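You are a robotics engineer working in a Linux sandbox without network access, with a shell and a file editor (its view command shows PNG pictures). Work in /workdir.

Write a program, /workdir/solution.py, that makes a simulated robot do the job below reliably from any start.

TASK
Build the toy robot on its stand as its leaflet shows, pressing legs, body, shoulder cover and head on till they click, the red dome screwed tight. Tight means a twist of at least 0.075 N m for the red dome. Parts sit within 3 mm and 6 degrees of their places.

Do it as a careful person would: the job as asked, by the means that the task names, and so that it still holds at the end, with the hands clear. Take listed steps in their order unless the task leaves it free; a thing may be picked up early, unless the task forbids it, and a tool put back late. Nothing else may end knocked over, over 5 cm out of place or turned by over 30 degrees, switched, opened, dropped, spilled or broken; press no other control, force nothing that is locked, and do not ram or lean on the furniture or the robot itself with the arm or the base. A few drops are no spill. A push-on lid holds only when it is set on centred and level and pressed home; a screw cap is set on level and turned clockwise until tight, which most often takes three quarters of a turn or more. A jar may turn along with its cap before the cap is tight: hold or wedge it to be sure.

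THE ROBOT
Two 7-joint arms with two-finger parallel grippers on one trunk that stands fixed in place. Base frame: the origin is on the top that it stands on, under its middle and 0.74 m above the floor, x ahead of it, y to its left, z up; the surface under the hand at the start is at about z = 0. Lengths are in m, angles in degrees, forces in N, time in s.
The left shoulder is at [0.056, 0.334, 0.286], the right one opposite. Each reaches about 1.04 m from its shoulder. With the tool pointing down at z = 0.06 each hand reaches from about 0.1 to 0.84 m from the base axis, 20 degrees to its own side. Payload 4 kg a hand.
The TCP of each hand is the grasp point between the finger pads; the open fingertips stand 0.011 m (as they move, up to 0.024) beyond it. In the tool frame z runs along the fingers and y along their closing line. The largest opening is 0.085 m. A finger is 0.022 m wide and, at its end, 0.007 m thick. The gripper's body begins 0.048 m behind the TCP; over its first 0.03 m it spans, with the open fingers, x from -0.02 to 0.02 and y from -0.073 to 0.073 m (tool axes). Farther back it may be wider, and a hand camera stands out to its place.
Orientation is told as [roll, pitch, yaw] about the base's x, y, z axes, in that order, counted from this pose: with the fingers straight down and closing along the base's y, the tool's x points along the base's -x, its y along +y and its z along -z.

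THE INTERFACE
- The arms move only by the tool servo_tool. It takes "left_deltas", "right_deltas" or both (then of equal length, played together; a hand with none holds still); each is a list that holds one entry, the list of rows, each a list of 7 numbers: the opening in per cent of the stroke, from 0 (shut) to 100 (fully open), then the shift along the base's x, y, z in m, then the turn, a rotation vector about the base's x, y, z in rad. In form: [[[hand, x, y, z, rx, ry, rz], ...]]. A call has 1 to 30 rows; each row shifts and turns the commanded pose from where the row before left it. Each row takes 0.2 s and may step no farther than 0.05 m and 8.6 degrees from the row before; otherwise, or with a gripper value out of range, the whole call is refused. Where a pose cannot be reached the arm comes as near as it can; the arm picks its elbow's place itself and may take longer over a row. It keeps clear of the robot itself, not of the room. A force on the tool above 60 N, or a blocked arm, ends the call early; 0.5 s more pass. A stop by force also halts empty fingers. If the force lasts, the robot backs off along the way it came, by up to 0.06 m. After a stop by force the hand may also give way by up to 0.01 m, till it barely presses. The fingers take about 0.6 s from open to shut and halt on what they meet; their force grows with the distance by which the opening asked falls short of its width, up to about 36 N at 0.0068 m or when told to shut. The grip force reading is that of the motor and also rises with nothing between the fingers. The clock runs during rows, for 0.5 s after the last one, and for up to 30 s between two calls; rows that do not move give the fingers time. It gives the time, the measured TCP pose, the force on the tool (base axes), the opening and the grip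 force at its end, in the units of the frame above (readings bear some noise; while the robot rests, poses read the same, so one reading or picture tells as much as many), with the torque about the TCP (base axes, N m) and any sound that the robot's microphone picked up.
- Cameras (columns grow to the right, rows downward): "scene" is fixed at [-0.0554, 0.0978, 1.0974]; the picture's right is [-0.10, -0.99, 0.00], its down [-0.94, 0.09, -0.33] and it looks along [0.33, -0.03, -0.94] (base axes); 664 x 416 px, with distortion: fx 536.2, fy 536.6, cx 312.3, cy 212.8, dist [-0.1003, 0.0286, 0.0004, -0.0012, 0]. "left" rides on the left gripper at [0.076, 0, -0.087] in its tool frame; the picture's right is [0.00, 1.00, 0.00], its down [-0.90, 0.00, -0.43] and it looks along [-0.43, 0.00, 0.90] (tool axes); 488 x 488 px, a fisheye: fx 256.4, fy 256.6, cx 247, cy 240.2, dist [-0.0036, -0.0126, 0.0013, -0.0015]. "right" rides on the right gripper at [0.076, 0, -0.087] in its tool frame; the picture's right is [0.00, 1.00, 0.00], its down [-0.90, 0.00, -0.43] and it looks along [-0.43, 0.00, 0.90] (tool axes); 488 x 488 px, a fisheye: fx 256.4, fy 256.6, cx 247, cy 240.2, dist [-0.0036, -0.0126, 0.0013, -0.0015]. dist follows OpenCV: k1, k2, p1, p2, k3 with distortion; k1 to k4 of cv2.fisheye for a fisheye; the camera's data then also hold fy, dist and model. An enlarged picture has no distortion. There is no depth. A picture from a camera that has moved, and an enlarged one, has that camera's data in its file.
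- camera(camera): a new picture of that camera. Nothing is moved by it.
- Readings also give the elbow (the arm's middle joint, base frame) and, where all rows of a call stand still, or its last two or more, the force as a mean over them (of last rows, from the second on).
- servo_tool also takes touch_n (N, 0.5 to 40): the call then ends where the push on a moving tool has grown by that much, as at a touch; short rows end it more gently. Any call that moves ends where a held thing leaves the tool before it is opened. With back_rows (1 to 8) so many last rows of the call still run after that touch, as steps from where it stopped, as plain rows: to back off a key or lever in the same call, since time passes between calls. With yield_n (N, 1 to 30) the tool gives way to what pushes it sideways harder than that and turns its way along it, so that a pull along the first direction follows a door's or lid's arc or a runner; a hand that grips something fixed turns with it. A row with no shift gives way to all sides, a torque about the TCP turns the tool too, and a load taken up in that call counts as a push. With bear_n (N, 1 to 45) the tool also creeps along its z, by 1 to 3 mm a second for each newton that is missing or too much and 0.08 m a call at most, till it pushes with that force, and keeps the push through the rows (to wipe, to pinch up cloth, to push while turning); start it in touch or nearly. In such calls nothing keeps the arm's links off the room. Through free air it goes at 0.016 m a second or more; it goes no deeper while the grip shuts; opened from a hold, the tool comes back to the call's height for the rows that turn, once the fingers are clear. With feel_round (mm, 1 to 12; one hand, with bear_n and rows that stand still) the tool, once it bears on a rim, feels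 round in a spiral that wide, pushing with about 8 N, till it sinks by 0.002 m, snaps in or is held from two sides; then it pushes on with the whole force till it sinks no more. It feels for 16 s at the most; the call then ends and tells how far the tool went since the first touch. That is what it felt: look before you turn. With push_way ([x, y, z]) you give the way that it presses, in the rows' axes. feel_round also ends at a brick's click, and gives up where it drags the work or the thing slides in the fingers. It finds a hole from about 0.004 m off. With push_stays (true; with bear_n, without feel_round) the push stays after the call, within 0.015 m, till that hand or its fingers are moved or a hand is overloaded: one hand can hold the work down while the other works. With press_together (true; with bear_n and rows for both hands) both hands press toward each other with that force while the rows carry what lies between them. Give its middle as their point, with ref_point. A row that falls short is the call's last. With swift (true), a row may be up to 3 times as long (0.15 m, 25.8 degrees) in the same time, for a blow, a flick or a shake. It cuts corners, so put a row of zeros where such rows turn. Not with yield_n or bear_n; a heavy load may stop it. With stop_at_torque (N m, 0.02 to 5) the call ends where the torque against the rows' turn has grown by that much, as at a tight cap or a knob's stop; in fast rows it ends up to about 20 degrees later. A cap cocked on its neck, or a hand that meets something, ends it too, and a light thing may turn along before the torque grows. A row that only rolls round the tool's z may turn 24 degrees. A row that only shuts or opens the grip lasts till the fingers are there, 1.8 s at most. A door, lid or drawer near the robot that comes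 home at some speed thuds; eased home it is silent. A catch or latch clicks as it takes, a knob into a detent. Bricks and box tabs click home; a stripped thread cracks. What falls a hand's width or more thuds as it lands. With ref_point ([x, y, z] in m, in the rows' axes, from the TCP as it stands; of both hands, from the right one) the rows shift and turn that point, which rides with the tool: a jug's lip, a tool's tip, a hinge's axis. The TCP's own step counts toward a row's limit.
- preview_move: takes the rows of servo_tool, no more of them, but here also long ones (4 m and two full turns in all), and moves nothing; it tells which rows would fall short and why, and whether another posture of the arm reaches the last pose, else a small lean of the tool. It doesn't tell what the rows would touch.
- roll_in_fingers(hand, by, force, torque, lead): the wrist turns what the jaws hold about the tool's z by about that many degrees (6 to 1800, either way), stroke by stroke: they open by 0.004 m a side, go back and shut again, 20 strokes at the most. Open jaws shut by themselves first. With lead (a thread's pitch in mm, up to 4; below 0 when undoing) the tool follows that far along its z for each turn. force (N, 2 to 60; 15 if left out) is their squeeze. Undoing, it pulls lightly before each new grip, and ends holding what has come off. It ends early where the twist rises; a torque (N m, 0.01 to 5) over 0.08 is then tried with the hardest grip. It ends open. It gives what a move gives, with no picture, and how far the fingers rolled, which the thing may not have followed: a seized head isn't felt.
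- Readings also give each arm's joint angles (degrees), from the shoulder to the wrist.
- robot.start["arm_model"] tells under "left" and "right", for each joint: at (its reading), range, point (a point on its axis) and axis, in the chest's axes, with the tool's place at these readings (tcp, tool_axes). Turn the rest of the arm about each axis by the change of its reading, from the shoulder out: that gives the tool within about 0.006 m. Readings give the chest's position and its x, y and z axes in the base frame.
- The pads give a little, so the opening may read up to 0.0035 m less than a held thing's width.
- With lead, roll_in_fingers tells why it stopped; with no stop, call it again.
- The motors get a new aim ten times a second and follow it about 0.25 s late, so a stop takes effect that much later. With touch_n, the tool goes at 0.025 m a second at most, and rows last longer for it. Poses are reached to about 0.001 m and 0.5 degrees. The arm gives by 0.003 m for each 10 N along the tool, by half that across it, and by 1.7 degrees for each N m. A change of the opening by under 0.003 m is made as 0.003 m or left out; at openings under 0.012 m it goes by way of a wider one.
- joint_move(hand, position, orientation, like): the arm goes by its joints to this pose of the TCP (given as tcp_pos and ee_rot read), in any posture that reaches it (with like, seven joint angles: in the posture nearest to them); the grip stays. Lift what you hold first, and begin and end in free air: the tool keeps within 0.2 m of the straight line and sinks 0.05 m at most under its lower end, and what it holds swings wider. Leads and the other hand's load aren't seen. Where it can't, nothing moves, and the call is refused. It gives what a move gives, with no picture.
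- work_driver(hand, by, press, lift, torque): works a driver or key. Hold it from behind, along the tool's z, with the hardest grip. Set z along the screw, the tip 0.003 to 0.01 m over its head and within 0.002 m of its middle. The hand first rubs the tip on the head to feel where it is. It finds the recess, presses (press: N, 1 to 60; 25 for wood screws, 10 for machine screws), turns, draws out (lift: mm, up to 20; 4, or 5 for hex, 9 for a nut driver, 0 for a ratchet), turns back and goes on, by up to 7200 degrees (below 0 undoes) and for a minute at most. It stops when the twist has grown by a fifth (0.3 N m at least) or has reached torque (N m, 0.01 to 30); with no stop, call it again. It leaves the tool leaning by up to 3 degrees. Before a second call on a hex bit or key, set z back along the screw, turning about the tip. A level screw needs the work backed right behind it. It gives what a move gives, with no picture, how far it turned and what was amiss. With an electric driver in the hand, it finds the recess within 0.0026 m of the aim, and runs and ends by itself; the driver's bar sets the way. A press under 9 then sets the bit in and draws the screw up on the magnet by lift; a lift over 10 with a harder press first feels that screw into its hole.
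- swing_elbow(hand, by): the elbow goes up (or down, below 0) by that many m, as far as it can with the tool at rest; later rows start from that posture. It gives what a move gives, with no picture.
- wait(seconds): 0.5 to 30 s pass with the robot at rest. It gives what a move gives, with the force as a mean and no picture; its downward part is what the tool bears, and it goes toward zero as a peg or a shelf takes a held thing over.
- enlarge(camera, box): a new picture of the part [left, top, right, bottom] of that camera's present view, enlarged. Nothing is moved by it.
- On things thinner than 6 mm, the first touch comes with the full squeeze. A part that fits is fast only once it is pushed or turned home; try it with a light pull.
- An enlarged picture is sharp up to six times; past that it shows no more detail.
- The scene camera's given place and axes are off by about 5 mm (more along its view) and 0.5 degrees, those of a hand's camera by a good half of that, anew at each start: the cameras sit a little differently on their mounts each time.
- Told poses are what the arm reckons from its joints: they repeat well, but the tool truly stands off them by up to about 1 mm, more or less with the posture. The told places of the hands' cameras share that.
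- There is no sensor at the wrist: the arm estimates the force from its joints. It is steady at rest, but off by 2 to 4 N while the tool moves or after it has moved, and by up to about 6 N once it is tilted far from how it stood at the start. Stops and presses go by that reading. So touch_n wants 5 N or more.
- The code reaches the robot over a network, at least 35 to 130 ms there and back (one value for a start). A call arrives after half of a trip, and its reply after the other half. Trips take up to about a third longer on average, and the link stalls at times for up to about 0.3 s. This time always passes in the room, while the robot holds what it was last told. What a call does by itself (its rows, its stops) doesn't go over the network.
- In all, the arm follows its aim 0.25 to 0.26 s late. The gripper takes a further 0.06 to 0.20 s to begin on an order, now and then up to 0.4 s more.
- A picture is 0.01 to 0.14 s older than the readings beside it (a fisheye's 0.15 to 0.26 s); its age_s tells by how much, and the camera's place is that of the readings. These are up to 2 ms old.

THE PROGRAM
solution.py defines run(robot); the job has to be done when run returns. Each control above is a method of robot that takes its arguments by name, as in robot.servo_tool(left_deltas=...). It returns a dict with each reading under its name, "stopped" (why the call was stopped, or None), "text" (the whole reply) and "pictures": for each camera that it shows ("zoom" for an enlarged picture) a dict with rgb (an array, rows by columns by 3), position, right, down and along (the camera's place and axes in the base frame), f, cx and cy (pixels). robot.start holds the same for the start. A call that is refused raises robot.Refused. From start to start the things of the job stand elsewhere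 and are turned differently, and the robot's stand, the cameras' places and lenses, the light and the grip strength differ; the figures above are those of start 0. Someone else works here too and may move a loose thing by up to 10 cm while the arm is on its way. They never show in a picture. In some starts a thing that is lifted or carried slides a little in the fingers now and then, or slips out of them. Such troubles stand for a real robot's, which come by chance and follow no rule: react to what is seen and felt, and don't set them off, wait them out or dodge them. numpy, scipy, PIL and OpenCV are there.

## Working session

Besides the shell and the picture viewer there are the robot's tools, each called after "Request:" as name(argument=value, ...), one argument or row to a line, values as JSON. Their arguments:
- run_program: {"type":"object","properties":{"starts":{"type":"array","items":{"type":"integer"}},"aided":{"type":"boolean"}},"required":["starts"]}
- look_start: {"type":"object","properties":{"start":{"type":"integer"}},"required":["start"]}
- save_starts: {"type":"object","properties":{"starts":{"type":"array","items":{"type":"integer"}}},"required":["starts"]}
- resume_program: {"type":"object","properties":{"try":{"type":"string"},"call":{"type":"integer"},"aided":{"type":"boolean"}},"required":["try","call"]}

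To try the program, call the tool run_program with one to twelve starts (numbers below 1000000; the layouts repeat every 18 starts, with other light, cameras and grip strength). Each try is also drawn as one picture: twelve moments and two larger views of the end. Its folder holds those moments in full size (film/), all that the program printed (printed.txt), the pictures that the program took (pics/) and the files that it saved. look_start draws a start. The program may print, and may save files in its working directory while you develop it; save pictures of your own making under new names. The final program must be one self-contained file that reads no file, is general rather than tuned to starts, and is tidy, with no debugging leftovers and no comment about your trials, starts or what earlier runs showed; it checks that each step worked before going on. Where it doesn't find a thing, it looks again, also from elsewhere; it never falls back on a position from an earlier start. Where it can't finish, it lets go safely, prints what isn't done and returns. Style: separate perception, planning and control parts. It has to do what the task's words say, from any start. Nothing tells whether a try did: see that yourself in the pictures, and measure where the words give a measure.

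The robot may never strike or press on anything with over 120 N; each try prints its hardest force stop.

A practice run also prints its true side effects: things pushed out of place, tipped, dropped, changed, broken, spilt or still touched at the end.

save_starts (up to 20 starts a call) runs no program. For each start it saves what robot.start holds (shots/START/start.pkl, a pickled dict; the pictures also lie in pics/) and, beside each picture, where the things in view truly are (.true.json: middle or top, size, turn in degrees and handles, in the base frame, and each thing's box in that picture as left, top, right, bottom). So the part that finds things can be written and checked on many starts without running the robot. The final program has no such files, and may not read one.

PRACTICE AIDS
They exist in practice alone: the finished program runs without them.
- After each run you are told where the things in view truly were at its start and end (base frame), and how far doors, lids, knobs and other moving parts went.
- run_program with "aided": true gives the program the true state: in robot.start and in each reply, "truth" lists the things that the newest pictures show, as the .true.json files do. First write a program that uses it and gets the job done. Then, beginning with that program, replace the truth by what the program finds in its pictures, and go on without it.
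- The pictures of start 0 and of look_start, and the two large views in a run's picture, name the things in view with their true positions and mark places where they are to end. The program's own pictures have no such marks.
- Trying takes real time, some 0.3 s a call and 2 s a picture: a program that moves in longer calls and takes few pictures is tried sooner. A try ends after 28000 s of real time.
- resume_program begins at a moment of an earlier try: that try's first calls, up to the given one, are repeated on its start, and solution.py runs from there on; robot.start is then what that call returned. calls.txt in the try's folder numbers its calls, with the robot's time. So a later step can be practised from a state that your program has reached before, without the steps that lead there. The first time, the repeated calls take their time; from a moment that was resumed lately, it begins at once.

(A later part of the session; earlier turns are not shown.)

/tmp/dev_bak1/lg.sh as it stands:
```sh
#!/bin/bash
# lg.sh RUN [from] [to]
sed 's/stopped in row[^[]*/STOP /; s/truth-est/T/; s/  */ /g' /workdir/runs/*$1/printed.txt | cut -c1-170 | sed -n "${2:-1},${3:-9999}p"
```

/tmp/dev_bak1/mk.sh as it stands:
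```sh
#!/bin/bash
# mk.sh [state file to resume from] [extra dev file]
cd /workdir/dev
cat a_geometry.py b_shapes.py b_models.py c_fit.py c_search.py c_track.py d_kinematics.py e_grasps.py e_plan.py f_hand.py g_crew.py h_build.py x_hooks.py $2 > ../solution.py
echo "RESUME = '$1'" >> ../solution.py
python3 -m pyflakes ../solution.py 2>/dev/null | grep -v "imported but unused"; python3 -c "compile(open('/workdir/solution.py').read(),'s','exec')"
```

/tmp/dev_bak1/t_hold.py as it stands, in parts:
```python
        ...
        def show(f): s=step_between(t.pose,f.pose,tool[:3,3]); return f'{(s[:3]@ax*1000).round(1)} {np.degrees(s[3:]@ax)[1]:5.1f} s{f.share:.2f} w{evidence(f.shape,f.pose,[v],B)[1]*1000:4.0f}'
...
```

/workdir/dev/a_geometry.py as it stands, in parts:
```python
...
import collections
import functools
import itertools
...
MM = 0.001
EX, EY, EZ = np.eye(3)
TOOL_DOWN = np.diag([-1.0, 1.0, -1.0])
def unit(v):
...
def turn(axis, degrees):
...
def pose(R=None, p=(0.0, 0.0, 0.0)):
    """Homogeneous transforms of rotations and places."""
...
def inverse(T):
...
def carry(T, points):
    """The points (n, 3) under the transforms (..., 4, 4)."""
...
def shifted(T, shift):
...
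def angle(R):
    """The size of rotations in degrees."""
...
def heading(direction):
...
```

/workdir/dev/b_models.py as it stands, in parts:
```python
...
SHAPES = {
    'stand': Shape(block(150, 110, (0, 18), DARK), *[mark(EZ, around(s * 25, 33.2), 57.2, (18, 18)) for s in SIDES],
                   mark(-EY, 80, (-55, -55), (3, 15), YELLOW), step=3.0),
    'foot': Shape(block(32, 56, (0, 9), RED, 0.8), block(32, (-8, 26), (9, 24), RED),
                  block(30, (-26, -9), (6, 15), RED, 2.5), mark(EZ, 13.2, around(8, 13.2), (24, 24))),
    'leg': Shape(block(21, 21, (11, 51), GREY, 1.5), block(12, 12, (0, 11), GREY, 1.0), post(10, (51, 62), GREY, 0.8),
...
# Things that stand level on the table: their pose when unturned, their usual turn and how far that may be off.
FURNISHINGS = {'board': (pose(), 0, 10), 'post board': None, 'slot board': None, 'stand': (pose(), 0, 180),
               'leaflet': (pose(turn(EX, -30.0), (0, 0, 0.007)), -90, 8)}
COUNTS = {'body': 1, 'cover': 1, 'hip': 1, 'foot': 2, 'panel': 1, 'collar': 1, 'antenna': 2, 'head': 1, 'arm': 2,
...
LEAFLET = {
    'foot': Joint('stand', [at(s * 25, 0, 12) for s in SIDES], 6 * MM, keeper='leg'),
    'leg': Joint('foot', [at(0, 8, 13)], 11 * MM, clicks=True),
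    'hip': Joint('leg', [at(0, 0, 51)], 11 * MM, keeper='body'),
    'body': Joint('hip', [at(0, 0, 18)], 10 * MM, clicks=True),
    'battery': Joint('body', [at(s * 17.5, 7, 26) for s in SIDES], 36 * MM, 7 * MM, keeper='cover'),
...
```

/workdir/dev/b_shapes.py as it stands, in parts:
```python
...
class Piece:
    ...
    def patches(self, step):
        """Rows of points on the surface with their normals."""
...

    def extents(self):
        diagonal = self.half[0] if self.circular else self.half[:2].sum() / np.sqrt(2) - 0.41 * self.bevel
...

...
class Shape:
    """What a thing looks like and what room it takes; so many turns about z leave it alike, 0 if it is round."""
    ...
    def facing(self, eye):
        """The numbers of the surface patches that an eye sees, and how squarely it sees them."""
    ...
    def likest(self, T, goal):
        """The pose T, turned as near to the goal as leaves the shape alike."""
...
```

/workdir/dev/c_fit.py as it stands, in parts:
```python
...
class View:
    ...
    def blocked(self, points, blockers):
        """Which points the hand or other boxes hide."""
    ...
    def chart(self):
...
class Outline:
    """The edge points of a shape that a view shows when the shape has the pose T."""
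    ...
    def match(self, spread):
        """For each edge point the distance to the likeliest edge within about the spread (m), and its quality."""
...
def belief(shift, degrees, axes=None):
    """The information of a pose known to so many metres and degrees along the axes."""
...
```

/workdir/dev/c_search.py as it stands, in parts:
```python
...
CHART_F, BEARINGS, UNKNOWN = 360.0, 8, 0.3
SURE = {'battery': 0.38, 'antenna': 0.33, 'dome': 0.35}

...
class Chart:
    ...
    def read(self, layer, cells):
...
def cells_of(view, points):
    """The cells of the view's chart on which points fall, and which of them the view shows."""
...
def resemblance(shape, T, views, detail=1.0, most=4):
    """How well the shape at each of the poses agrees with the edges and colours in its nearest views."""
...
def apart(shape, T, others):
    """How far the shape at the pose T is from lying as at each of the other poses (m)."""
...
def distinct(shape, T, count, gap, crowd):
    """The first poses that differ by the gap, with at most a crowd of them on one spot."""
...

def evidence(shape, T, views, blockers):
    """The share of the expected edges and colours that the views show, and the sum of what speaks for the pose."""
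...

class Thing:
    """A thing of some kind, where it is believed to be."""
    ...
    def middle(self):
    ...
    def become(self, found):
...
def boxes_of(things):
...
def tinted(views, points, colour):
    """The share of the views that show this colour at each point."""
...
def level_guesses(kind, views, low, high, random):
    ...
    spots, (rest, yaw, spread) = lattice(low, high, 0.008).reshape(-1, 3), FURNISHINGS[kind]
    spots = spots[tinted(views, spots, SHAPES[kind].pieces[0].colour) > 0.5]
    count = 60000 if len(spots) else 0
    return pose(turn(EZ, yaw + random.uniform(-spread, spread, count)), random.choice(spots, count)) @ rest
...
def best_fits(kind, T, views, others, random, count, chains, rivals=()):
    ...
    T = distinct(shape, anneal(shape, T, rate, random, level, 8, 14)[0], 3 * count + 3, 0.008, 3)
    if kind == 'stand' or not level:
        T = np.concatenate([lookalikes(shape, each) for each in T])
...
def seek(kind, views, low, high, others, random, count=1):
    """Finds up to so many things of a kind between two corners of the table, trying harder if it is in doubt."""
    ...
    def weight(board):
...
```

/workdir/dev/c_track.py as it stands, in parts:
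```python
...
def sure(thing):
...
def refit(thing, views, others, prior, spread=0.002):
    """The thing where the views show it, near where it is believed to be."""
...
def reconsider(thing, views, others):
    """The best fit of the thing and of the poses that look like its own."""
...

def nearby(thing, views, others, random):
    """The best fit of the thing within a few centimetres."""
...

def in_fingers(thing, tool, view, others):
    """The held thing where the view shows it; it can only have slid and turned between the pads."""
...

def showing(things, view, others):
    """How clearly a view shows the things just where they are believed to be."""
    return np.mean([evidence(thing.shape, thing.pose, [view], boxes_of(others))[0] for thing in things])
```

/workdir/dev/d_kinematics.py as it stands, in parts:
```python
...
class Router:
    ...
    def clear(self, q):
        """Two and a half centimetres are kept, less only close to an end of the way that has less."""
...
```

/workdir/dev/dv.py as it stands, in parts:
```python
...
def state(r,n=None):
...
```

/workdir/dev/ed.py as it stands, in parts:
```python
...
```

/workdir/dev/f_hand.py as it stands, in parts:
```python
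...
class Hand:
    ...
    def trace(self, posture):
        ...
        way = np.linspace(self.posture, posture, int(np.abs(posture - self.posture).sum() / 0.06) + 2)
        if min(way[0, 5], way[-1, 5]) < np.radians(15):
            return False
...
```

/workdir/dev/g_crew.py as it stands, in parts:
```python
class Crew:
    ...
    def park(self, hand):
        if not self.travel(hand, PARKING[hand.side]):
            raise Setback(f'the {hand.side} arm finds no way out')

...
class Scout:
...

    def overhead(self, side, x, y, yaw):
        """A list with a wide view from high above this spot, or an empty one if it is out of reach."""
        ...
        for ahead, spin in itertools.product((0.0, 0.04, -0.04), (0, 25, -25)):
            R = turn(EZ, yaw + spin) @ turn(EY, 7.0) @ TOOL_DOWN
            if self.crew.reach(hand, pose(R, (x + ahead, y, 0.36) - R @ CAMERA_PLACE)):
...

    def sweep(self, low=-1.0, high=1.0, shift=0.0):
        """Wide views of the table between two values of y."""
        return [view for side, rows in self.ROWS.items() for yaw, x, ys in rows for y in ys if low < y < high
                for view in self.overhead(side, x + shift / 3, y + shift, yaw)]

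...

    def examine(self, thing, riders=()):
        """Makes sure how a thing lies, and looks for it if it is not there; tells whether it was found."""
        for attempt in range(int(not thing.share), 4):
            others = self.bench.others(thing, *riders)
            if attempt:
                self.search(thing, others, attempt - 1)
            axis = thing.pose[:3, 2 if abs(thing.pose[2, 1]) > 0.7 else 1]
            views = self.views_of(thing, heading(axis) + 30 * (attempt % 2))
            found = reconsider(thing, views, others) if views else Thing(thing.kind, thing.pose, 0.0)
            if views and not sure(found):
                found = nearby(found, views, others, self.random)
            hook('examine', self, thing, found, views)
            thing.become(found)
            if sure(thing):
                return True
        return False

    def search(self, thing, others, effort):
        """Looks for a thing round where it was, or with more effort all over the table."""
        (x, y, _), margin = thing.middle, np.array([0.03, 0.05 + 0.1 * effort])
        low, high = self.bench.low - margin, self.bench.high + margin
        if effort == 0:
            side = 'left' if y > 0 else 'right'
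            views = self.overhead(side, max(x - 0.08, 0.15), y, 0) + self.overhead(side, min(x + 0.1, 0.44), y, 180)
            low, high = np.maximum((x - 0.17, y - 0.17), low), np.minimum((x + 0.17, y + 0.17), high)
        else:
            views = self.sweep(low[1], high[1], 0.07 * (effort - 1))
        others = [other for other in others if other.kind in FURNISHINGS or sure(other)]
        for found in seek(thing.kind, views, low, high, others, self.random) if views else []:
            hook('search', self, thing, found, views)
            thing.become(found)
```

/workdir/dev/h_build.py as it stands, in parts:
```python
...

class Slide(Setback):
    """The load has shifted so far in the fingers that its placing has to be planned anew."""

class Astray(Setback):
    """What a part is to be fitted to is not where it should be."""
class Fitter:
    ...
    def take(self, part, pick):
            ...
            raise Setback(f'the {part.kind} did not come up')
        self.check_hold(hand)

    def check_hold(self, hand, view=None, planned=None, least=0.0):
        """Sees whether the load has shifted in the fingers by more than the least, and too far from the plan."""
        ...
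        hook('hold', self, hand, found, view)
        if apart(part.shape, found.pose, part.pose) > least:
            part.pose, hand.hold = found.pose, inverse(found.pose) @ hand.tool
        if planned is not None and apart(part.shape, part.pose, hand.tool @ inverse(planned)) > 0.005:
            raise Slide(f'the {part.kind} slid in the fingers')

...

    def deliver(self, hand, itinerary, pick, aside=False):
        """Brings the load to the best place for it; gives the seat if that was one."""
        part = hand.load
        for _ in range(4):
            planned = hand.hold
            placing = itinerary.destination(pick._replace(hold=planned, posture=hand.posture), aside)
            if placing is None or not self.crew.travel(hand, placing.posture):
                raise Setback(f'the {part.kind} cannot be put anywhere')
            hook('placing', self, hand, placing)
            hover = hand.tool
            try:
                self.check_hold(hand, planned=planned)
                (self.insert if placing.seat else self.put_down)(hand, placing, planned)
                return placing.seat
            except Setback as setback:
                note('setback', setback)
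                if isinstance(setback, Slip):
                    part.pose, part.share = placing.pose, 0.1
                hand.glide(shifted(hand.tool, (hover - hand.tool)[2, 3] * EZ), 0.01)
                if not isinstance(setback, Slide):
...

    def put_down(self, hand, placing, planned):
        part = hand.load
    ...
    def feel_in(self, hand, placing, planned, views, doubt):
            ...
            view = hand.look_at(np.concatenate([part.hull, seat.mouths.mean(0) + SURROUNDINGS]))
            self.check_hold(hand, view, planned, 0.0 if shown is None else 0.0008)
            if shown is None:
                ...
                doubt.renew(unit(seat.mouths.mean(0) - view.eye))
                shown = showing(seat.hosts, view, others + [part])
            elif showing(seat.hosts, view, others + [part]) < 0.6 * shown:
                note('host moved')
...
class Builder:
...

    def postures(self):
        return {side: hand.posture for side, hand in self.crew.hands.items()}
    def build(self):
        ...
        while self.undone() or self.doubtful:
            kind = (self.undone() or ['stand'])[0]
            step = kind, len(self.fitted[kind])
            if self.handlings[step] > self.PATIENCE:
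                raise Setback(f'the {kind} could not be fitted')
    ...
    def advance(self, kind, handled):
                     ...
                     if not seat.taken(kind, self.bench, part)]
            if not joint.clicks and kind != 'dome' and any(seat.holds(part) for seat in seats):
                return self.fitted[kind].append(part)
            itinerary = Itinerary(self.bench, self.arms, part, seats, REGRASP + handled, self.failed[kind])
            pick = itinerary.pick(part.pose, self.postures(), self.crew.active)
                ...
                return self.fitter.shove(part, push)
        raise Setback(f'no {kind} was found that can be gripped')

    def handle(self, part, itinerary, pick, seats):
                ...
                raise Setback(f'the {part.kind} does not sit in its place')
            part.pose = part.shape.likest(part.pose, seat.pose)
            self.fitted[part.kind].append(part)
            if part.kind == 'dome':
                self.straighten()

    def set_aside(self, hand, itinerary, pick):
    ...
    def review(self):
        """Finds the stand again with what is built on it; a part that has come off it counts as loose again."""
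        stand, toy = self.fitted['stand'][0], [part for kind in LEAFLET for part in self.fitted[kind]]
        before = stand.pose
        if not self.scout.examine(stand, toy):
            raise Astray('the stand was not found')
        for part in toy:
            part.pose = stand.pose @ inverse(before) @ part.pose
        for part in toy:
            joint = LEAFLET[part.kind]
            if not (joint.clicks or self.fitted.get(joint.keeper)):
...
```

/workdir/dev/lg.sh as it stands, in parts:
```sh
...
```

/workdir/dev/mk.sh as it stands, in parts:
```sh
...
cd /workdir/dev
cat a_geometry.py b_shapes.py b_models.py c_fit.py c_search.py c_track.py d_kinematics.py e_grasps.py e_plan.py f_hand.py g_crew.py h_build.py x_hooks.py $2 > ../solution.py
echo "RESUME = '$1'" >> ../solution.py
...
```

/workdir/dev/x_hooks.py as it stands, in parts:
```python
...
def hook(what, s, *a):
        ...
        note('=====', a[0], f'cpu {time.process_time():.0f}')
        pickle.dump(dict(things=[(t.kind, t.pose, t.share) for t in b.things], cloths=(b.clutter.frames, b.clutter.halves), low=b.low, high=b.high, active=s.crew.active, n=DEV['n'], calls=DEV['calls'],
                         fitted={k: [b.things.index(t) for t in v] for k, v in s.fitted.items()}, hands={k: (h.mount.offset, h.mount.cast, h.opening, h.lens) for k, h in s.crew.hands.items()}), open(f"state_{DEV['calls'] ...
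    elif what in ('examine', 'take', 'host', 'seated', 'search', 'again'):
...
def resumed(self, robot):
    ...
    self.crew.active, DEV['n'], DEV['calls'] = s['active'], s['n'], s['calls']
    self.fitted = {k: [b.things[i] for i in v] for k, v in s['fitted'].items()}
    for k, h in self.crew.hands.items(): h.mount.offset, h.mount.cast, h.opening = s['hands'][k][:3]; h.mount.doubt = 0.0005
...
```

```bash
cd /workdir/dev && python3 - <<'E'
exec(open('ed.py').read())
between('c_search.py','def evidence(','class Thing:','''def edges_found(shape, T, view, blockers):
    """How many of the shape's edge points the view shows where they should be, and how many it should show."""
    outline = Outline(shape, T, view, blockers)
    return (outline.match(view.mount.doubt)[1] @ outline.weight, outline.weight.sum()) if len(outline) > 3 else (0, 0)


def evidence(shape, T, views, blockers):
    """The share of the expected edges and colours that the views show, and the sum of what speaks for the pose."""
    edges, coloured, faces = np.zeros(2), 0.0, 0.0
    for view in views:
        counts, (index, square) = edges_found(shape, T, view, blockers), shape.facing(carry(inverse(T), [view.eye])[0])
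        edges += counts
        if counts[1] and len(index):
            points = carry(T, shape.patches['place'][index])
            cells, shown = cells_of(view, points)
            square = square * (shown & ~view.blocked(points, blockers))
            coloured += view.chart.read(BEARINGS + shape.patches['colour'][index], cells) @ square
            faces += square.sum()
    share = edges[0] / (edges[1] + 8) * (0.25 + 0.75 * (coloured + 0.5) / (faces + 0.5))
    return share, (edges[0] - 0.3 * edges[1] - 2.0 * (faces - coloured)) * shape.step


''')
between('c_track.py','def in_fingers(',None,'''def showing(things, view, others):
    """The share of the things' edges that a view shows just where they are believed to be, and their number."""
    found, expected = np.sum([edges_found(thing.shape, thing.pose, view, boxes_of(others)) for thing in things], 0)
    return found / (expected + 8), found


def in_fingers(thing, tool, view, others):
    """The held thing where the view shows it; it can only have slid and turned between the pads."""
    axes, centre, shape = tool[:3, :3], tool[:3, 3], thing.shape
    prior, sight = belief(0.001, (0.7, 2.0, 0.7), axes), unit(thing.middle - view.eye)
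    prior[:3, :3] += np.outer(sight, sight) / (0.05 * MM) ** 2
    found = refit(thing, [view], others, prior)
    share, count = showing([found], view, others)
    if share < 0.42:
        slides = np.stack(np.meshgrid(np.arange(-12, 13), 0, np.arange(-12, 13)), -1).reshape(-1, 3) * MM @ axes.T
        R = turn(axes[:, 1], np.arange(-30.0, 31, 3))[:, None]
        T = pose(R, centre + slides - R @ centre).reshape(-1, 4, 4) @ thing.pose
        prior = belief((0.003, 0.001, 0.003), (0.3, 5.0, 0.3), axes)
        rivals = [refit(Thing(thing.kind, each), [view], others, prior, 0.0015)
                  for each in distinct(shape, T[np.argsort(-resemblance(shape, T, [view]))[:300]], 4, 0.003, 4)]
        rival = max(rivals, key=lambda option: showing([option], view, others)[1])
        if (np.array(showing([rival], view, others)) > (0.5, 1.3 * count)).all():
            return rival
    return found if share > 0.25 else thing
''')
sub('b_shapes.py','''    def extents(self):''','''    def moved(self, T):
        """The piece in a frame that is turned by whole quarters."""
        R, piece = np.round(T[:3, :3]), copy.copy(self)
        piece.centre, piece.half = R @ self.centre + T[:3, 3], np.abs(R) @ self.half
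        piece.face = None if self.face is None else R @ self.face
        return piece

    def extents(self):''')
sub('a_geometry.py','import functools','import copy\nimport functools')
sub('b_models.py',"""'stand': (pose(), 0, 180),
               'leaflet'""","""'stand': (pose(), 0, 180),
               'toy': (pose(), 0, 180), 'leaflet'""")
sub('c_search.py',"if kind == 'stand' or not level:","if kind in ('stand', 'toy') or not level:",
"    spots = spots[tinted(views, spots, SHAPES[kind].pieces[0].colour) > 0.5]\n",
"""    offsets = 0.05 * (kind == 'toy') * turn(EZ, np.arange(0.0, 360, 60)) @ EX
    spots = spots[tinted(views, spots[:, None] + offsets, SHAPES[kind].pieces[0].colour).max(1) > 0.5]
""")
sub('c_track.py','def nearby(','''def toy_on(stand, parts):
    """The stand with the parts that are built on it, as one thing."""
    SHAPES['toy'] = Shape(*[piece.moved(inverse(stand.pose) @ thing.pose) for thing in [stand, *parts]
                            for piece in thing.shape.pieces], step=3.0)
    return Thing('toy', stand.pose)


def nearby(''')
sub('f_hand.py',"if min(way[0, 5], way[-1, 5]) < np.radians(15):","if way[0, 5] < np.radians(5) or way[-1, 5] < np.radians(15):")
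sub('g_crew.py',"def overhead(self, side, x, y, yaw):","def overhead(self, side, x, y, yaw, lean=7.0):","turn(EY, 7.0) @ TOOL_DOWN","turn(EY, lean) @ TOOL_DOWN",
'''    def sweep(self, low=-1.0, high=1.0, shift=0.0):
        """Wide views of the table between two values of y."""''','''    def sweep(self, low=-1.0, high=1.0, shift=0.0, lean=7.0):
        """Wide views of the table between two values of y; leaning more, they show its front and back."""''',
"y + shift, yaw)]","y + shift, yaw, lean)]")
between('g_crew.py','    def examine(',None,'''    def examine(self, thing, riders=()):
        """Makes sure how a thing lies, and looks for it if it is not there; tells whether it was found."""
        others, last = self.bench.others(thing, *riders), thing.pose
        for attempt in range(int(not thing.share), 4):
            if attempt and not self.search(thing, others, attempt - 1):
                continue
            axis = thing.pose[:3, 2 if abs(thing.pose[2, 1]) > 0.7 else 1]
            views = self.views_of(thing, heading(axis) + 30 * (attempt % 2))
            found = reconsider(thing, views, others) if views else Thing(thing.kind, thing.pose, 0.0)
            if views and not sure(found):
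                found = nearby(found, views, others, self.random)
            hook('examine', self, thing, found, views)
            thing.become(found)
            if sure(thing):
                return True
        thing.become(Thing(thing.kind, last, 0.0))
        return False

    def search(self, thing, others, effort):
        """Looks for a thing round where it was, or with more effort all over the table; tells if it may have seen it."""
        bench, (x, y, _), margin = self.bench, thing.middle, np.array([0.03 + 0.1 * (effort > 1), 0.05 + 0.1 * effort])
        low, high = bench.low - margin, bench.high + margin
        if effort == 0:
            side = 'left' if y > 0 else 'right'
            views = self.overhead(side, max(x - 0.08, 0.15), y, 0) + self.overhead(side, min(x + 0.1, 0.44), y, 180)
            low, high = np.maximum((x - 0.17, y - 0.17), low), np.minimum((x + 0.17, y + 0.17), high)
        else:
            views = self.sweep(low[1], high[1], self.random.uniform(-0.07, 0.07), 30.0 if effort > 1 else 7.0)
        others = [other for other in others if other.kind in FURNISHINGS or sure(other)]
        for found in seek(thing.kind, views, low, high, others, self.random) if views else []:
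            hook('search', self, thing, found, views)
            if found.share > 0.15:
                thing.become(found)
                bench.low[1], bench.high[1] = min(bench.low[1], found.middle[1]), max(bench.high[1], found.middle[1])
                return True
        return False
''')
between('h_build.py','class Slide(','class Astray(','')
between('h_build.py','    def deliver(','    def put_down(','''    def deliver(self, hand, itinerary, pick, aside=False):
        """Brings the load to the best place for it; gives the seat if that was one."""
        part, planned = hand.load, hand.hold
        placing = itinerary.destination(pick._replace(hold=planned, posture=hand.posture), aside)
        if placing is None or not self.crew.travel(hand, placing.posture):
            raise Setback(f'the {part.kind} cannot be put anywhere')
        hook('placing', self, hand, placing)
        hover = hand.tool
        try:
            self.check_hold(hand, planned)
            (self.insert if placing.seat else self.put_down)(hand, placing, planned)
        except Setback as setback:
            if isinstance(setback, Slip):
                part.pose, part.share = placing.pose, 0.1
            hand.glide(shifted(hand.tool, (hover - hand.tool)[2, 3] * EZ), 0.01)
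            raise
        return placing.seat

''')
sub('h_build.py',"def check_hold(self, hand, view=None, planned=None, least=0.0):","def check_hold(self, hand, planned, view=None, least=0.0):",
"if planned is not None and apart(","if apart(","raise Slide(","raise Setback(","        self.check_hold(hand)\n","        self.check_hold(hand, hand.hold)\n",
"self.check_hold(hand, planned=planned)","self.check_hold(hand, planned)","self.check_hold(hand, view, planned, ","self.check_hold(hand, planned, view, ",
"shown = showing(seat.hosts, view, others + [part])\n","shown = showing(seat.hosts, view, others + [part])[0]\n",
"others + [part]) < 0.6","others + [part])[0] < 0.6",
"""            if not joint.clicks and kind != 'dome' and any(seat.holds(part) for seat in seats):
                return self.fitted[kind].append(part)
""","""            for seat in seats:
                if not joint.clicks and kind != 'dome' and seat.holds(part):
                    return self.tick_off(part, seat)
""","""            part.pose = part.shape.likest(part.pose, seat.pose)
            self.fitted[part.kind].append(part)
            if part.kind == 'dome':
                self.straighten()
""","""            self.tick_off(part, seat)

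    def tick_off(self, part, seat):
        part.pose = part.shape.likest(part.pose, seat.pose)
        self.fitted[part.kind].append(part)
        if part.kind == 'dome':
            self.straighten()
""","""        raise Setback(f'no {kind} was found that can be gripped')
""","""        self.handlings[kind, len(self.fitted[kind])] += 3
        raise Setback(f'no {kind} was found that can be gripped')
""","""        stand, toy = self.fitted['stand'][0], [part for kind in LEAFLET for part in self.fitted[kind]]
        before = stand.pose
        if not self.scout.examine(stand, toy):
            raise Astray('the stand was not found')
        for part in toy:
            part.pose = stand.pose @ inverse(before) @ part.pose
        for part in toy:
""","""        stand, parts = self.fitted['stand'][0], [part for kind in LEAFLET for part in self.fitted[kind]]
        toy = toy_on(stand, parts)
        if not self.scout.examine(toy, [stand, *parts]):
            self.handlings[self.step()] += 3
            raise Astray('the stand was not found')
        for thing in [*parts, stand]:
            thing.pose = toy.pose @ inverse(stand.pose) @ thing.pose
        for part in parts:
""","self.handlings[kind, len(self.fitted[kind])] += 3","self.handlings[self.step()] += 3",
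"""            kind = (self.undone() or ['stand'])[0]
            step = kind, len(self.fitted[kind])
""","""            kind, _ = step = self.step()
""","    def postures(self):",'''    def step(self):
        """The kind of part that is next, and how many of them are fitted."""
        kind = (self.undone() or ['stand'])[0]
        return kind, len(self.fitted[kind])

    def postures(self):''')
E
./mk.sh; cat > /tmp/t1.py <<'E'
exec(open('/workdir/dev/dv.py').read().split("if __na"+"me__")[0])
b,fi,s=state('028_start26',753); stand=fi['stand'][0]; parts=[p for k in LEAFLET for p in fi[k]]
t0=time.time(); toy=toy_on(stand,parts); others=b.others(stand,*parts); print(time.time()-t0); rnd=np.random.default_rng(0)
vs=snapshot('028_start26',75)[0]; f=reconsider(toy,vs,others); print(f.share,(f.pose-toy.pose)[:3,3]*1000,time.time()-t0)
f=nearby(Thing('toy',shifted(toy.pose,np.array([.01,.008,0]))@pose(turn(EZ,10.)),0),vs,others,rnd); print(f.share,(f.pose-toy.pose)[:3,3]*1000,time.time()-t0)
vs=snapshot('028_start26',76)[0]; m=toy.middle[:2]
for k in range(2):
    f=seek('toy',vs,m-.17,m+.17,others,rnd)[0]; print(len(vs),f.share,(f.pose-toy.pose)[:3,3]*1000,angle(inverse(f.pose)@toy.pose),time.time()-t0)
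E
python3 /tmp/t1.py
```

```text
0.05915403366088867
0.4617717706795981 [-0.33 -0.2  -0.  ] 1.0687806606292725
0.458311834393225 [-0.32 -0.16 -0.  ] 4.236482620239258
2 0.4899802491731657 [ 0.21 -0.49 -0.72] 0.4822072494090088 6.610029697418213
2 0.48996216447519914 [ 0.21 -0.49 -0.72] 0.4821282579769674 8.689367532730103
```

```bash
cd /workdir/dev && python3 - <<'E'
exec(open('ed.py').read())
sub('c_search.py',"'dome': 0.35}","'dome': 0.35, 'toy': 0.33}")
sub('x_hooks.py',"calls=DEV['calls'],\n","calls=DEV['calls'], doubtful=s.doubtful,\n","    self.fitted = {k: [b","    self.doubtful = s.get('doubtful', True)\n    self.fitted = {k: [b")
E
./mk.sh /workdir/runs/028_start26/state_753.pkl
```

```text
(no output)
```

Request:
resume_program(
  try="028_start26",
  call=753,
  aided=true,
)

```text
start 26: the program ran to its end; ended at 3844 s after 1693 calls; force stops 0; side effects: none; picture: runs/029_start26/film.png
truly, at the start (base frame, m): robot stand middle [0.286, 0.49, 0.009], turned 11.0 degrees; robot foot middle [0.065, 0.651, 0.012], turned -44.0 degrees; robot foot middle [0.163, 0.711, 0.021], turned -46.0 degrees; robot hip block middle [0.395, 0.648, 0.022], turned 45.0 degrees; green battery middle [0.402, 0.812, 0.025], turned -29.0 degrees; green battery middle [0.36, 0.72, 0.034], turned -161.0 degrees; robot chest panel middle [0.119, 0.841, 0.009], turned -84.0 degrees; robot arm middle [0.321, 0.185, 0.02], turned 148.0 degrees; robot arm middle [0.264, 0.222, 0.02], turned -82.0 degrees; robot collar middle [0.389, 0.258, 0.014], turned -137.0 degrees; robot antenna middle [0.36, 0.326, 0.037], turned -89.0 degrees; robot antenna middle [0.327, 0.255, 0.037], turned -89.0 degrees; robot leg middle [0.31, 0.603, 0.014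], turned -90.0 degrees; robot leg middle [0.263, 0.735, 0.02], turned 40.0 degrees; robot body middle [0.331, 0.846, 0.037], turned 120.0 degrees; robot shoulder cover middle [0.139, 0.501, 0.021], turned -110.0 degrees
truly, at the end (base frame, m): robot stand middle [0.287, 0.49, 0.009], turned 11.0 degrees; robot foot middle [0.262, 0.484, 0.024], turned 12.0 degrees; robot foot middle [0.311, 0.494, 0.024], turned 11.0 degrees; robot hip block middle [0.272, 0.541, 0.035], turned -171.0 degrees; green battery middle [0.245, 0.593, 0.027], turned 10.0 degrees; green battery middle [0.281, 0.599, 0.027], turned -172.0 degrees; robot chest panel middle [0.265, 0.58, 0.068], turned 9.0 degrees; robot arm middle [0.321, 0.582, 0.033], turned 9.0 degrees; robot arm middle [0.213, 0.561, 0.035], turned -171.0 degrees; robot collar middle [0.076, 0.397, 0.018], turned 69.0 degrees; robot antenna middle [0.359, 0.325, 0.037], turned -89.0 degrees; robot antenna middle [0.326, 0.255, 0.037], turned -89.0 degrees; robot leg middle [0.31, 0.502, 0.056], turned 11.0 degrees; robot leg middle [0.261, 0.492, 0.056], turned 100.0 degrees; robot body middle [0.266, 0.579, 0.038], turned 9.0 degrees; robot shoulder cover middle [0.258, 0.626, 0.034], turned 9.0 degrees
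Setback: the cover slipped out of the fingers
Setback: no arm was found that can be gripped
Setback: the head slipped out of the fingers
Setback: the left arm was stopped on its way
Setback: the head slid in the fingers
Setback: the cover is not where it should be
Setback: the stand was not found
Setback: the stand was not found
Setback: the stand was not found
Setback: the stand was not found
Given up: the head could not be fitted
Not done: head, dome, antenna
END cpu 233 foot(-1,-1,-0 t0 y1) foot(-1,-1,-0 t0 y0) leg(-0,-1,-0 t0 y0) leg(-0,-1,-0 t0 y-1) hip(-5,45,-55 t90 y-2) body(-4,86,-91 t90 y-2) battery(-4,94,-118 t90) battery(-3,93,-118 t90) panel(-4,119,-61 t90 y-2) cover(-3,131,-143 t90 y-2) arm(-4,76,-84 t90 y-2) arm(-4,76,-82 t90 y-2) collar(-225,-59,-163 t90) antenna(17,-184,-203 t0) antenna(15,-246,-203 t0)
```

```bash
cd /workdir/dev && ./sm.sh 029_start26 | cut -c1-250; ./lg.sh 029_start26 | grep -A32 "head slipped" | cut -c1-170 | tail -32
```

```text
753 battery: ex.52 ok.65
768 battery: SEARCH.55 ex.69 tk.70 >body. ok.71
839 panel: ex.67 tk.79 !REFUSED >body. ok.78
915 cover: ex.68 tk.76 !STOPPED the held thing left the tool; the commanded pose is  !Setback: the cover slipped out of the fingers
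941 cover: ex.47 ok.66 ok.69 ok.66
974 cover: SEARCH.76 ex.67 tk.80 !REFUSED !REFUSED >body H(-1,-1,3,r-1).74. snapp ok.72
1060 arm: ex.61 ex.68 tk.61 >table
1114 arm: ex.70 tk.64 >post..
1172 arm: ex.60 tk.57 >body. H(0,0,0,r0).34....... ok.56
1284 arm: ex.64 SHOVE
1307 arm: ex.57 !Setback: no arm was found that can be gripped
1315 arm: ex.66 SHOVE
1336 arm: ex.64 tk.62 >table
1379 arm: ex.65 tk.66 >post.
1429 arm: ex.61 tk.59 >body... ok.57
1502 collar: ex.73 tk.68 >cover. ok.61
1561 head: ex.65 tk.68 !STOPPED stopped (left hand): the held thing left the tool; t !Setback: the head slipped out of the fingers !Setback: the left arm was stopped on its way
1591 head: SEARCH.63 ex.57 tk.61 >cover.|...| thud >table H(-2,-1,7,r10).61 !Setback: the head slid in the fingers >table !Setback: the cover is not where it should be
1728 head: ex.18 SEARCH.07 SEARCH.02 SEARCH.03 !Setback: the stand was not found
1908 head: ex.18 SEARCH.03 SEARCH.01 SEARCH.04 !Setback: the stand was not found
2087 head: ex.18 SEARCH.07 !POSTURE !POSTURE SEARCH.05 SEARCH.04 !Setback: the stand was not found
2260 head: ex.18 SEARCH.03 SEARCH.01 SEARCH.06 !Setback: the stand was not found !Given
[1591 2548s] Setback: the left arm was stopped on its way
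[1591 2548s] ===== head cpu 116
[1603 2568s] search head 174 2 [9.89 18.27 5.36] [-30.2 86.42 -23.82] share 0.63
[1611 2596s] examine head 175 2 [0.32 0.08 0.02] [-0.73 0.45 -0.12] share 0.57
[1623 2611s] take head 176 3 [0.45 0.15 0.59] [0.89 -0.44 0.06] share 0.61 left tilt 46 w 56
[1628 2618s] gripped 0.056 0.056 [0.2 -0.22 -0.22] [0.12 -0.19 -0.09]
[1631 2622s] hold head 177 [0.1 0.47 0.1 ] [0.06 0.8 0.01] share 0.60
[1633 2633s] placing cover [285.46 497.59 186.83] drop 0 tilt 46
[1635 2634s] hold head 178 [0.46 0.32 0.45] [-0.05 0.06 0.03] share 0.45
[1643 2641s] host cover 179 2 [0.05 -0.93 -0.87] [-0.29 -0.07 -0.13] share 0.55 T [0.49 1.29 0.04] tilt 0 yaw 12.0
[1649 2645s] hold head 180 [0.19 -0.19 0.19] [-0.07 0.42 0.03] share 0.45
[1649 2645s] host cover 181 3 [0.04 0.02 0.06] [-0.02 0.05 0.09] share 0.54 T [0.45 1.28 -0.02] tilt 0 yaw 12.0
[1653 2651s] probe [-0. -0.] [0.4 -0.18 9.65] entry 12.0 shown 0.61
[1659 2653s] hold head 182 [-0.2 0.12 -0.17] [-0.01 -0.24 -0.06] share 0.44
[1659 2653s] host moved
[1668 2662s] host cover 183 2 [-1.16 0.4 -0.04] [0.08 0.07 -1.09] share 0.54 T [0.61 0.88 0.02] tilt 0 yaw 11.0
[1674 2665s] hold head 184 [0.02 0.38 0.04] [0.1 0.6 -0.11] share 0.45
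[1674 2665s] host cover 185 3 [-0.01 -0. 0.02] [-0. -0.04 -0. ] share 0.54 T [0.61 0.88 0. ] tilt 0 yaw 11.0
[1678 2671s] probe [-0.2 0.4] [-0.04 -0.3 11.22] entry 12.0 shown 0.61
[1684 2673s] hold head 186 [-0.14 -0.27 -0.13] [-0.01 -0.14 0.19] share 0.45
[1688 2678s] probe [-0.2 0.8] [-0.24 0.6 13.82] entry 12.0 shown 0.61
[1694 2680s] hold head 187 [-0.18 -0.13 -0.17] [-0.06 -0.48 -0.05] share 0.45
[1698 2686s] probe [0.2 -1.2] [-0.14 -1.5 10.32] entry 12.0 shown 0.61
[1701 2688s] hold head 188 [0.07 -0.01 0.07] [-0.16 -0.42 0.01] share 0.44
[1701 2688s] host moved
[1703 2691s] SOUND thud
[1710 2696s] host cover 189 2 [-0.08 -1.74 0.25] [1.48 1.42 0.07] share 0.06 T [-26.31 130.62 -143.25] tilt 90 yaw 9.0
[1714 2712s] placing table [450. 203.99 21. ] drop 0 tilt 43
[1716 2713s] hold head 190 [-2.01 -1.37 6.97] [0.12 9.51 -0.1 ] share 0.61
[1717 2714s] Setback: the head slid in the fingers
[1719 2717s] placing table [450. 158.99 21. ] drop 0 tilt 33
[1721 2718s] hold head 191 [0.06 0.13 0.04] [0.05 0.18 -0.01] share 0.58
```

```bash
cd /workdir/dev && python3 dv.py 029_start26 180,182,187,188,189 3 420; grep -h -B1 "press 30" ../runs/02[689]*/log.txt | grep probe | sed 's/.*\] \(.*\[.*\]\) entry/\1/' | sed 's/  */ /g' | awk '{printf "%s; ", $0}' | cut -c1-1500
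```

```text
(no output)
```

View /workdir/pics/m.png

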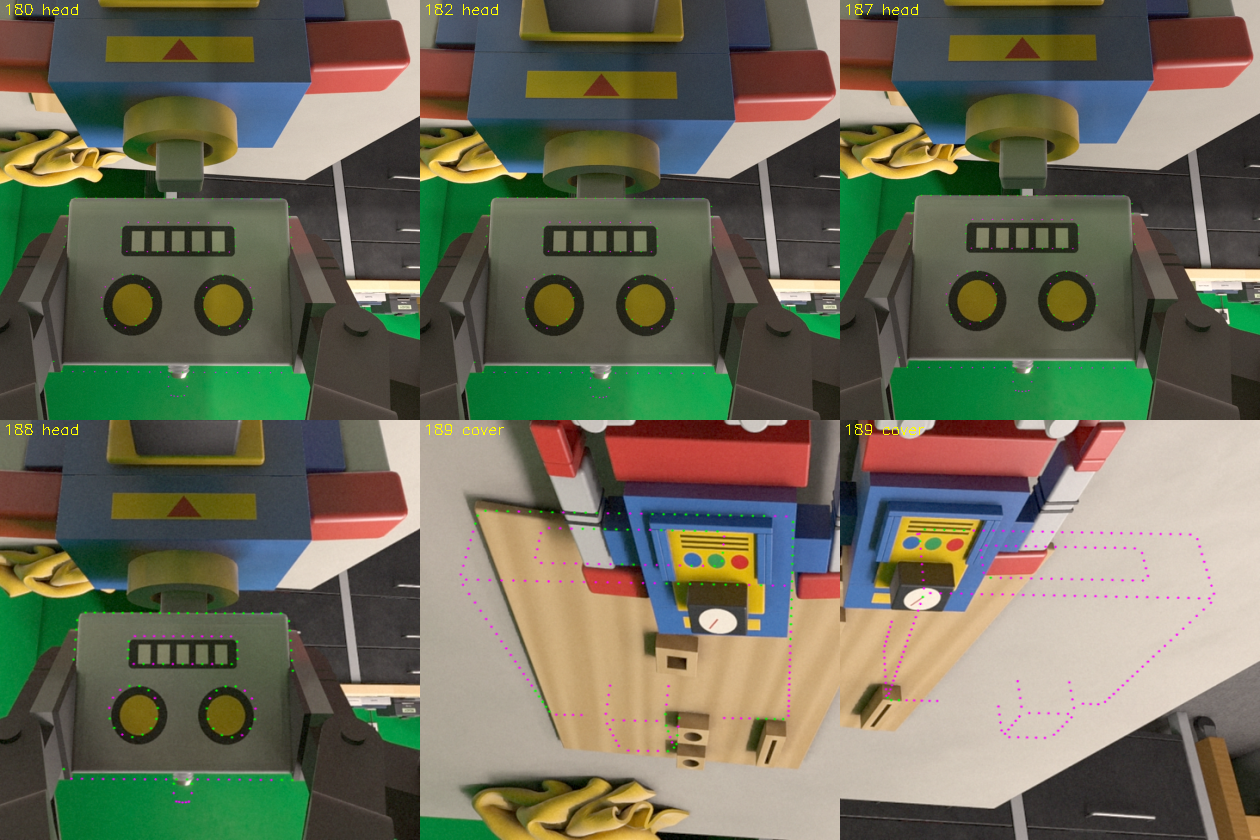

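```bash
cd /workdir/dev && cat > /tmp/t1.py <<'E'
exec(open('/workdir/dev/t_hold.py').read().split("if __na"+"me__")[0])
r='029_start26'; H={}
for n in (177,191):
    (v,),(t,),o,_=snapshot(r,n); H[n]=inverse(t.pose)@tool_of(v)
ims=[]
for n in (177,178,180,188,190,191):
    (v,),(t,),o,_=snapshot(r,n); tool=tool_of(v); row=[]
    for k,h in H.items():
        t=Thing('head',tool@inverse(h)); axes=tool[:3,:3]
        prior,sight=belief(0.001,(0.7,2.0,0.7),axes),unit(t.middle-v.eye); prior[:3,:3]+=np.outer(sight,sight)/(0.05*MM)**2
        f=refit(t,[v],o,prior); row.append(np.round(showing([f],v,o),2))
        if n==178: ims.append(cv2.resize(draw(v,[(f.shape,f.pose)],boxes_of(o),2),(620,620),interpolation=cv2.INTER_AREA))
    print(n,*row)
grid(ims,2)
E
python3 /tmp/t1.py; ./lg.sh 029_start26 | grep -E "hold" | awk '{s=$0; gsub(/[][]/," ",s); split(s,a," "); if (a[6]^2+a[8]^2>2.5 || a[10]^2>6) print}' | cut -c1-140
```

```text
177 [ 0.62 80.21] [ 0.41 50.57]
178 [ 0.47 60.57] [ 0.63 77.76]
180 [ 0.47 60.27] [ 0.6  72.78]
188 [ 0.45 58.52] [ 0.59 70.88]
190 [ 0.42 53.75] [ 0.62 74.74]
191 [ 0.41 53.4 ] [ 0.59 71.68]
[1032 1636s] hold cover 104 [-1.01 -0.85 3.29] [-0.1 -1.05 0.04] share 0.74 T [-0.11 -0.04 -0.84] tilt 1 yaw 12.0
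[1716 2713s] hold head 190 [-2.01 -1.37 6.97] [0.12 9.51 -0.1 ] share 0.61
```

View /workdir/pics/m.png

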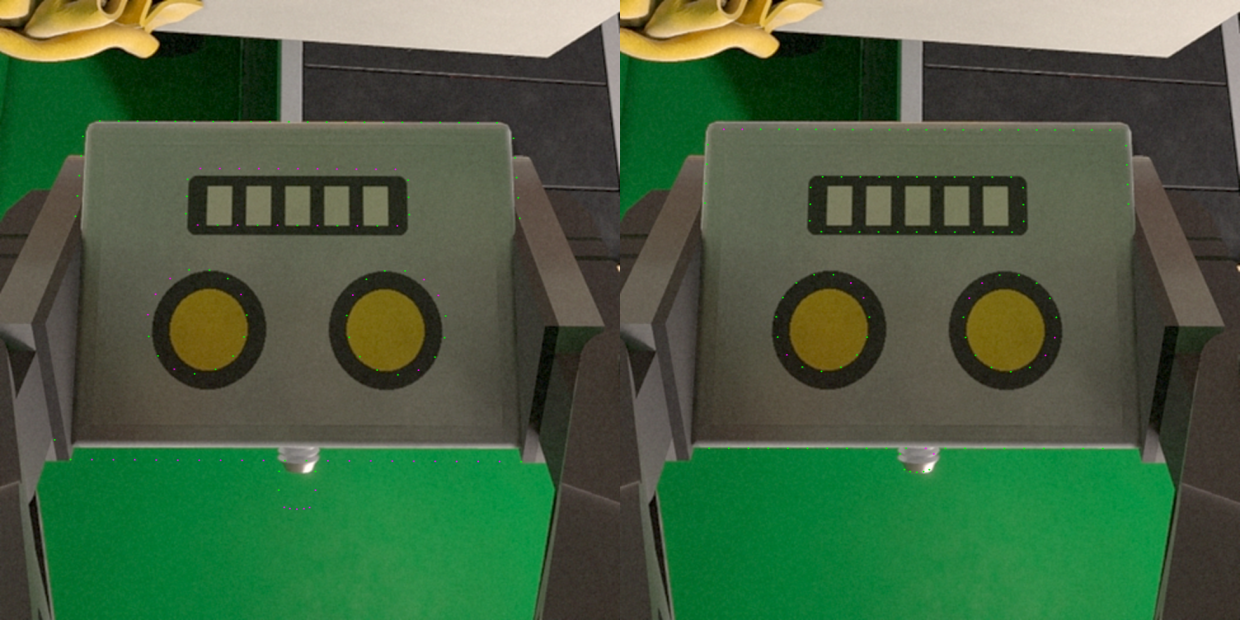

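```bash
cd /workdir/dev && python3 - <<'E'
exec(open('ed.py').read())
between('c_track.py','def in_fingers(',None,'''class Watch:
    """Follows a held thing, which can only slide and turn between the pads, by comparing views with a first one."""

    def __init__(self, thing, tool, view, others):
        self.others = others
        self.first, self.view = self.refined(thing, tool, view), view

    def refined(self, thing, tool, view):
        prior, sight = belief(0.001, (0.7, 2.0, 0.7), tool[:3, :3]), unit(thing.middle - view.eye)
        prior[:3, :3] += np.outer(sight, sight) / (0.05 * MM) ** 2
        found = refit(thing, [view], self.others, prior)
        return found if showing([found], view, self.others)[0] > 0.25 else thing

    def rivals(self, thing, tool, view):
        """The slid and turned poses that suit the view best."""
        axes, centre, shape = tool[:3, :3], tool[:3, 3], thing.shape
        slides = np.stack(np.meshgrid(np.arange(-15, 16), 0, np.arange(-15, 16)), -1).reshape(-1, 3) * MM @ axes.T
        R = turn(axes[:, 1], np.arange(-39.0, 40, 3))[:, None]
        T = pose(R, centre + slides - R @ centre).reshape(-1, 4, 4) @ thing.pose
        prior = belief((0.003, 0.001, 0.003), (0.3, 5.0, 0.3), axes)
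        return [refit(Thing(thing.kind, each), [view], self.others, prior, 0.0015)
                for each in distinct(shape, T[np.argsort(-resemblance(shape, T, [view]))[:400]], 6, 0.003, 6)]

    def locate(self, thing, tool, view):
        """The thing where the view shows it; another pose has to suit this view better and the first one worse."""
        found = self.refined(thing, tool, view)
        now, then = showing([found], view, self.others), showing([self.first], self.view, self.others)
        if now[0] < 0.92 * then[0]:
            rival = max(self.rivals(found, tool, view), key=lambda each: showing([each], view, self.others)[1])
            earlier = Thing(thing.kind, self.first.pose @ inverse(found.pose) @ rival.pose)
            gain = showing([rival], view, self.others)[1] / (now[1] + 2)
            loss = showing([earlier], self.view, self.others)[1] / (then[1] + 2)
            note('rival', np.round(now, 2), np.round(then, 2), f'{gain:.2f} {loss:.2f} {apart(thing.shape, rival.pose, found.pose) / MM:.1f}')
            if gain > 1.08 and gain > 1.35 * loss:
                self.first, self.view = rival, view
                return rival
        return found
''')
E
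cat > t_hold2.py <<'E'
exec(open('/workdir/dev/t_hold.py').read().split("if __na"+"me__")[0])
L=[]
def note(*a): L.append(a)
for run in sys.argv[1:]:
    tot=0; t0=time.time()
    for ns in series(rundir(run)):
        w=None
        for n in ns[:5]:
            (v,),(t,),others,truth=snapshot(run,n); tool=tool_of(v)
            if w is None: w=Watch(t,tool,v,others); hold=inverse(w.first.pose)@tool; continue
            t=Thing(t.kind,tool@inverse(hold)); L.clear(); f=w.locate(t,tool,v); hold=inverse(f.pose)@tool; tot+=len(L)
            if L and float(L[0][3].split()[0])>1.0: print(run[-6:],n,t.kind,*L[0][1:],'ADOPT' if w.view is v else '',terr(t,truth).round(0),terr(f,truth).round(0),flush=True)
    print(run,tot,time.time()-t0)
E
(python3 t_hold2.py 026_start1 026_start2 026_start3 028_start26 029_start26 > /tmp/a.txt & python3 t_hold2.py 026_start4 026_start5 026_start6 028_start32 >/tmp/b.txt; wait); cat /tmp/a.txt /tmp/b.txt | cut -c1-200
```

```text
start1 20 foot [  0.67 113.87] [  0.74 123.56] 1.02 0.95 1.6  [ 1. -1. -0.] [ 1. -1. -0.]
start1 64 body [ 0.69 32.31] [ 0.75 36.75] 1.01 0.93 17.8  [-1.  0. -0.] [-0.  1.  0.]
start1 182 dome [ 0.56 29.78] [ 0.64 34.39] 1.19 1.04 5.9  [nan nan nan] [nan nan nan]
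start1 184 dome [ 0.54 28.08] [ 0.64 34.39] 1.20 1.06 6.4  [nan nan nan] [nan nan nan]
026_start1 7 6.409653663635254
start2 42 leg [ 0.72 93.1 ] [  0.79 102.94] 1.08 0.95 1.5  [ 1. -0. -1.] [ 1.  1. -1.]
start2 49 leg [ 0.48 29.51] [  0.72 100.28] 1.05 0.88 4.2  [-0. -1. -0.] [-0. -1. -1.]
start2 52 leg [ 0.6  47.62] [  0.72 100.28] 1.01 0.91 6.6  [ 1. -1. -1.] [ 0. -1. -1.]
start2 124 hip [  0.69 100.14] [  0.76 111.26] 1.02 0.97 1.3  [-0. -0. -1.] [-0. -0. -2.]
start2 267 arm [ 0.57 63.04] [ 0.62 55.34] 1.03 1.04 1.8  [ 0. -1. -0.] [ 1. -1. -0.]
start2 412 antenna [ 0.56 31.91] [ 0.66 41.82] 1.16 0.93 6.9  [-0. -2. -1.] [ 0. -1. -2.]
026_start2 9 8.090850591659546
start3 8 foot [ 0.62 78.8 ] [ 0.71 89.99] 1.02 0.97 0.8  [-1. -1. -1.] [-1. -1. -1.]
026_start3 1 0.6975224018096924
028_start26 2 2.2004239559173584
tart26 104 cover [ 0.41 52.15] [  0.81 103.87] 1.73 0.30 4.5 ADOPT [-0.  1. -4.] [-0. -0. -1.]
tart26 144 arm [  0.63 112.06] [  0.69 123.35] 1.03 0.99 4.0  [-0.  0. -1.] [ 1. -1. -1.]
tart26 178 head [ 0.47 60.71] [ 0.62 80.21] 1.43 0.76 14.1 ADOPT [nan nan nan] [nan nan nan]
029_start26 7 3.91955304145813
start4 164 dome [ 0.58 30.72] [ 0.65 35.26] 1.12 1.08 6.0  [nan nan nan] [nan nan nan]
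start4 166 dome [ 0.56 29.83] [ 0.65 35.26] 1.06 1.06 3.6  [nan nan nan] [nan nan nan]
026_start4 9 6.553442478179932
start5 16 foot [ 0.66 88.85] [  0.76 103.15] 1.04 0.97 1.8  [-0. -0. -1.] [-0.  0. -1.]
start5 18 foot [ 0.62 82.76] [  0.76 103.15] 1.01 0.98 1.1  [-1. -1. -1.] [-1. -0. -1.]
026_start5 3 1.1858227252960205
start6 85 panel [ 0.51 32.54] [ 0.69 43.31] 1.33 0.29 32.4 ADOPT [ 1.  1. -2.] [-5. -8. 21.]
start6 101 cover [ 0.64 89.36] [  0.74 102.63] 1.15 0.92 1.9  [ 0.  2. -1.] [-0.  1. -2.]
start6 103 cover [ 0.66 93.05] [  0.74 102.63] 1.09 0.96 1.6  [ 0.  0. -2.] [-0.  0. -2.]
026_start6 3 6.257411479949951
028_start32 2 2.5756750106811523
```

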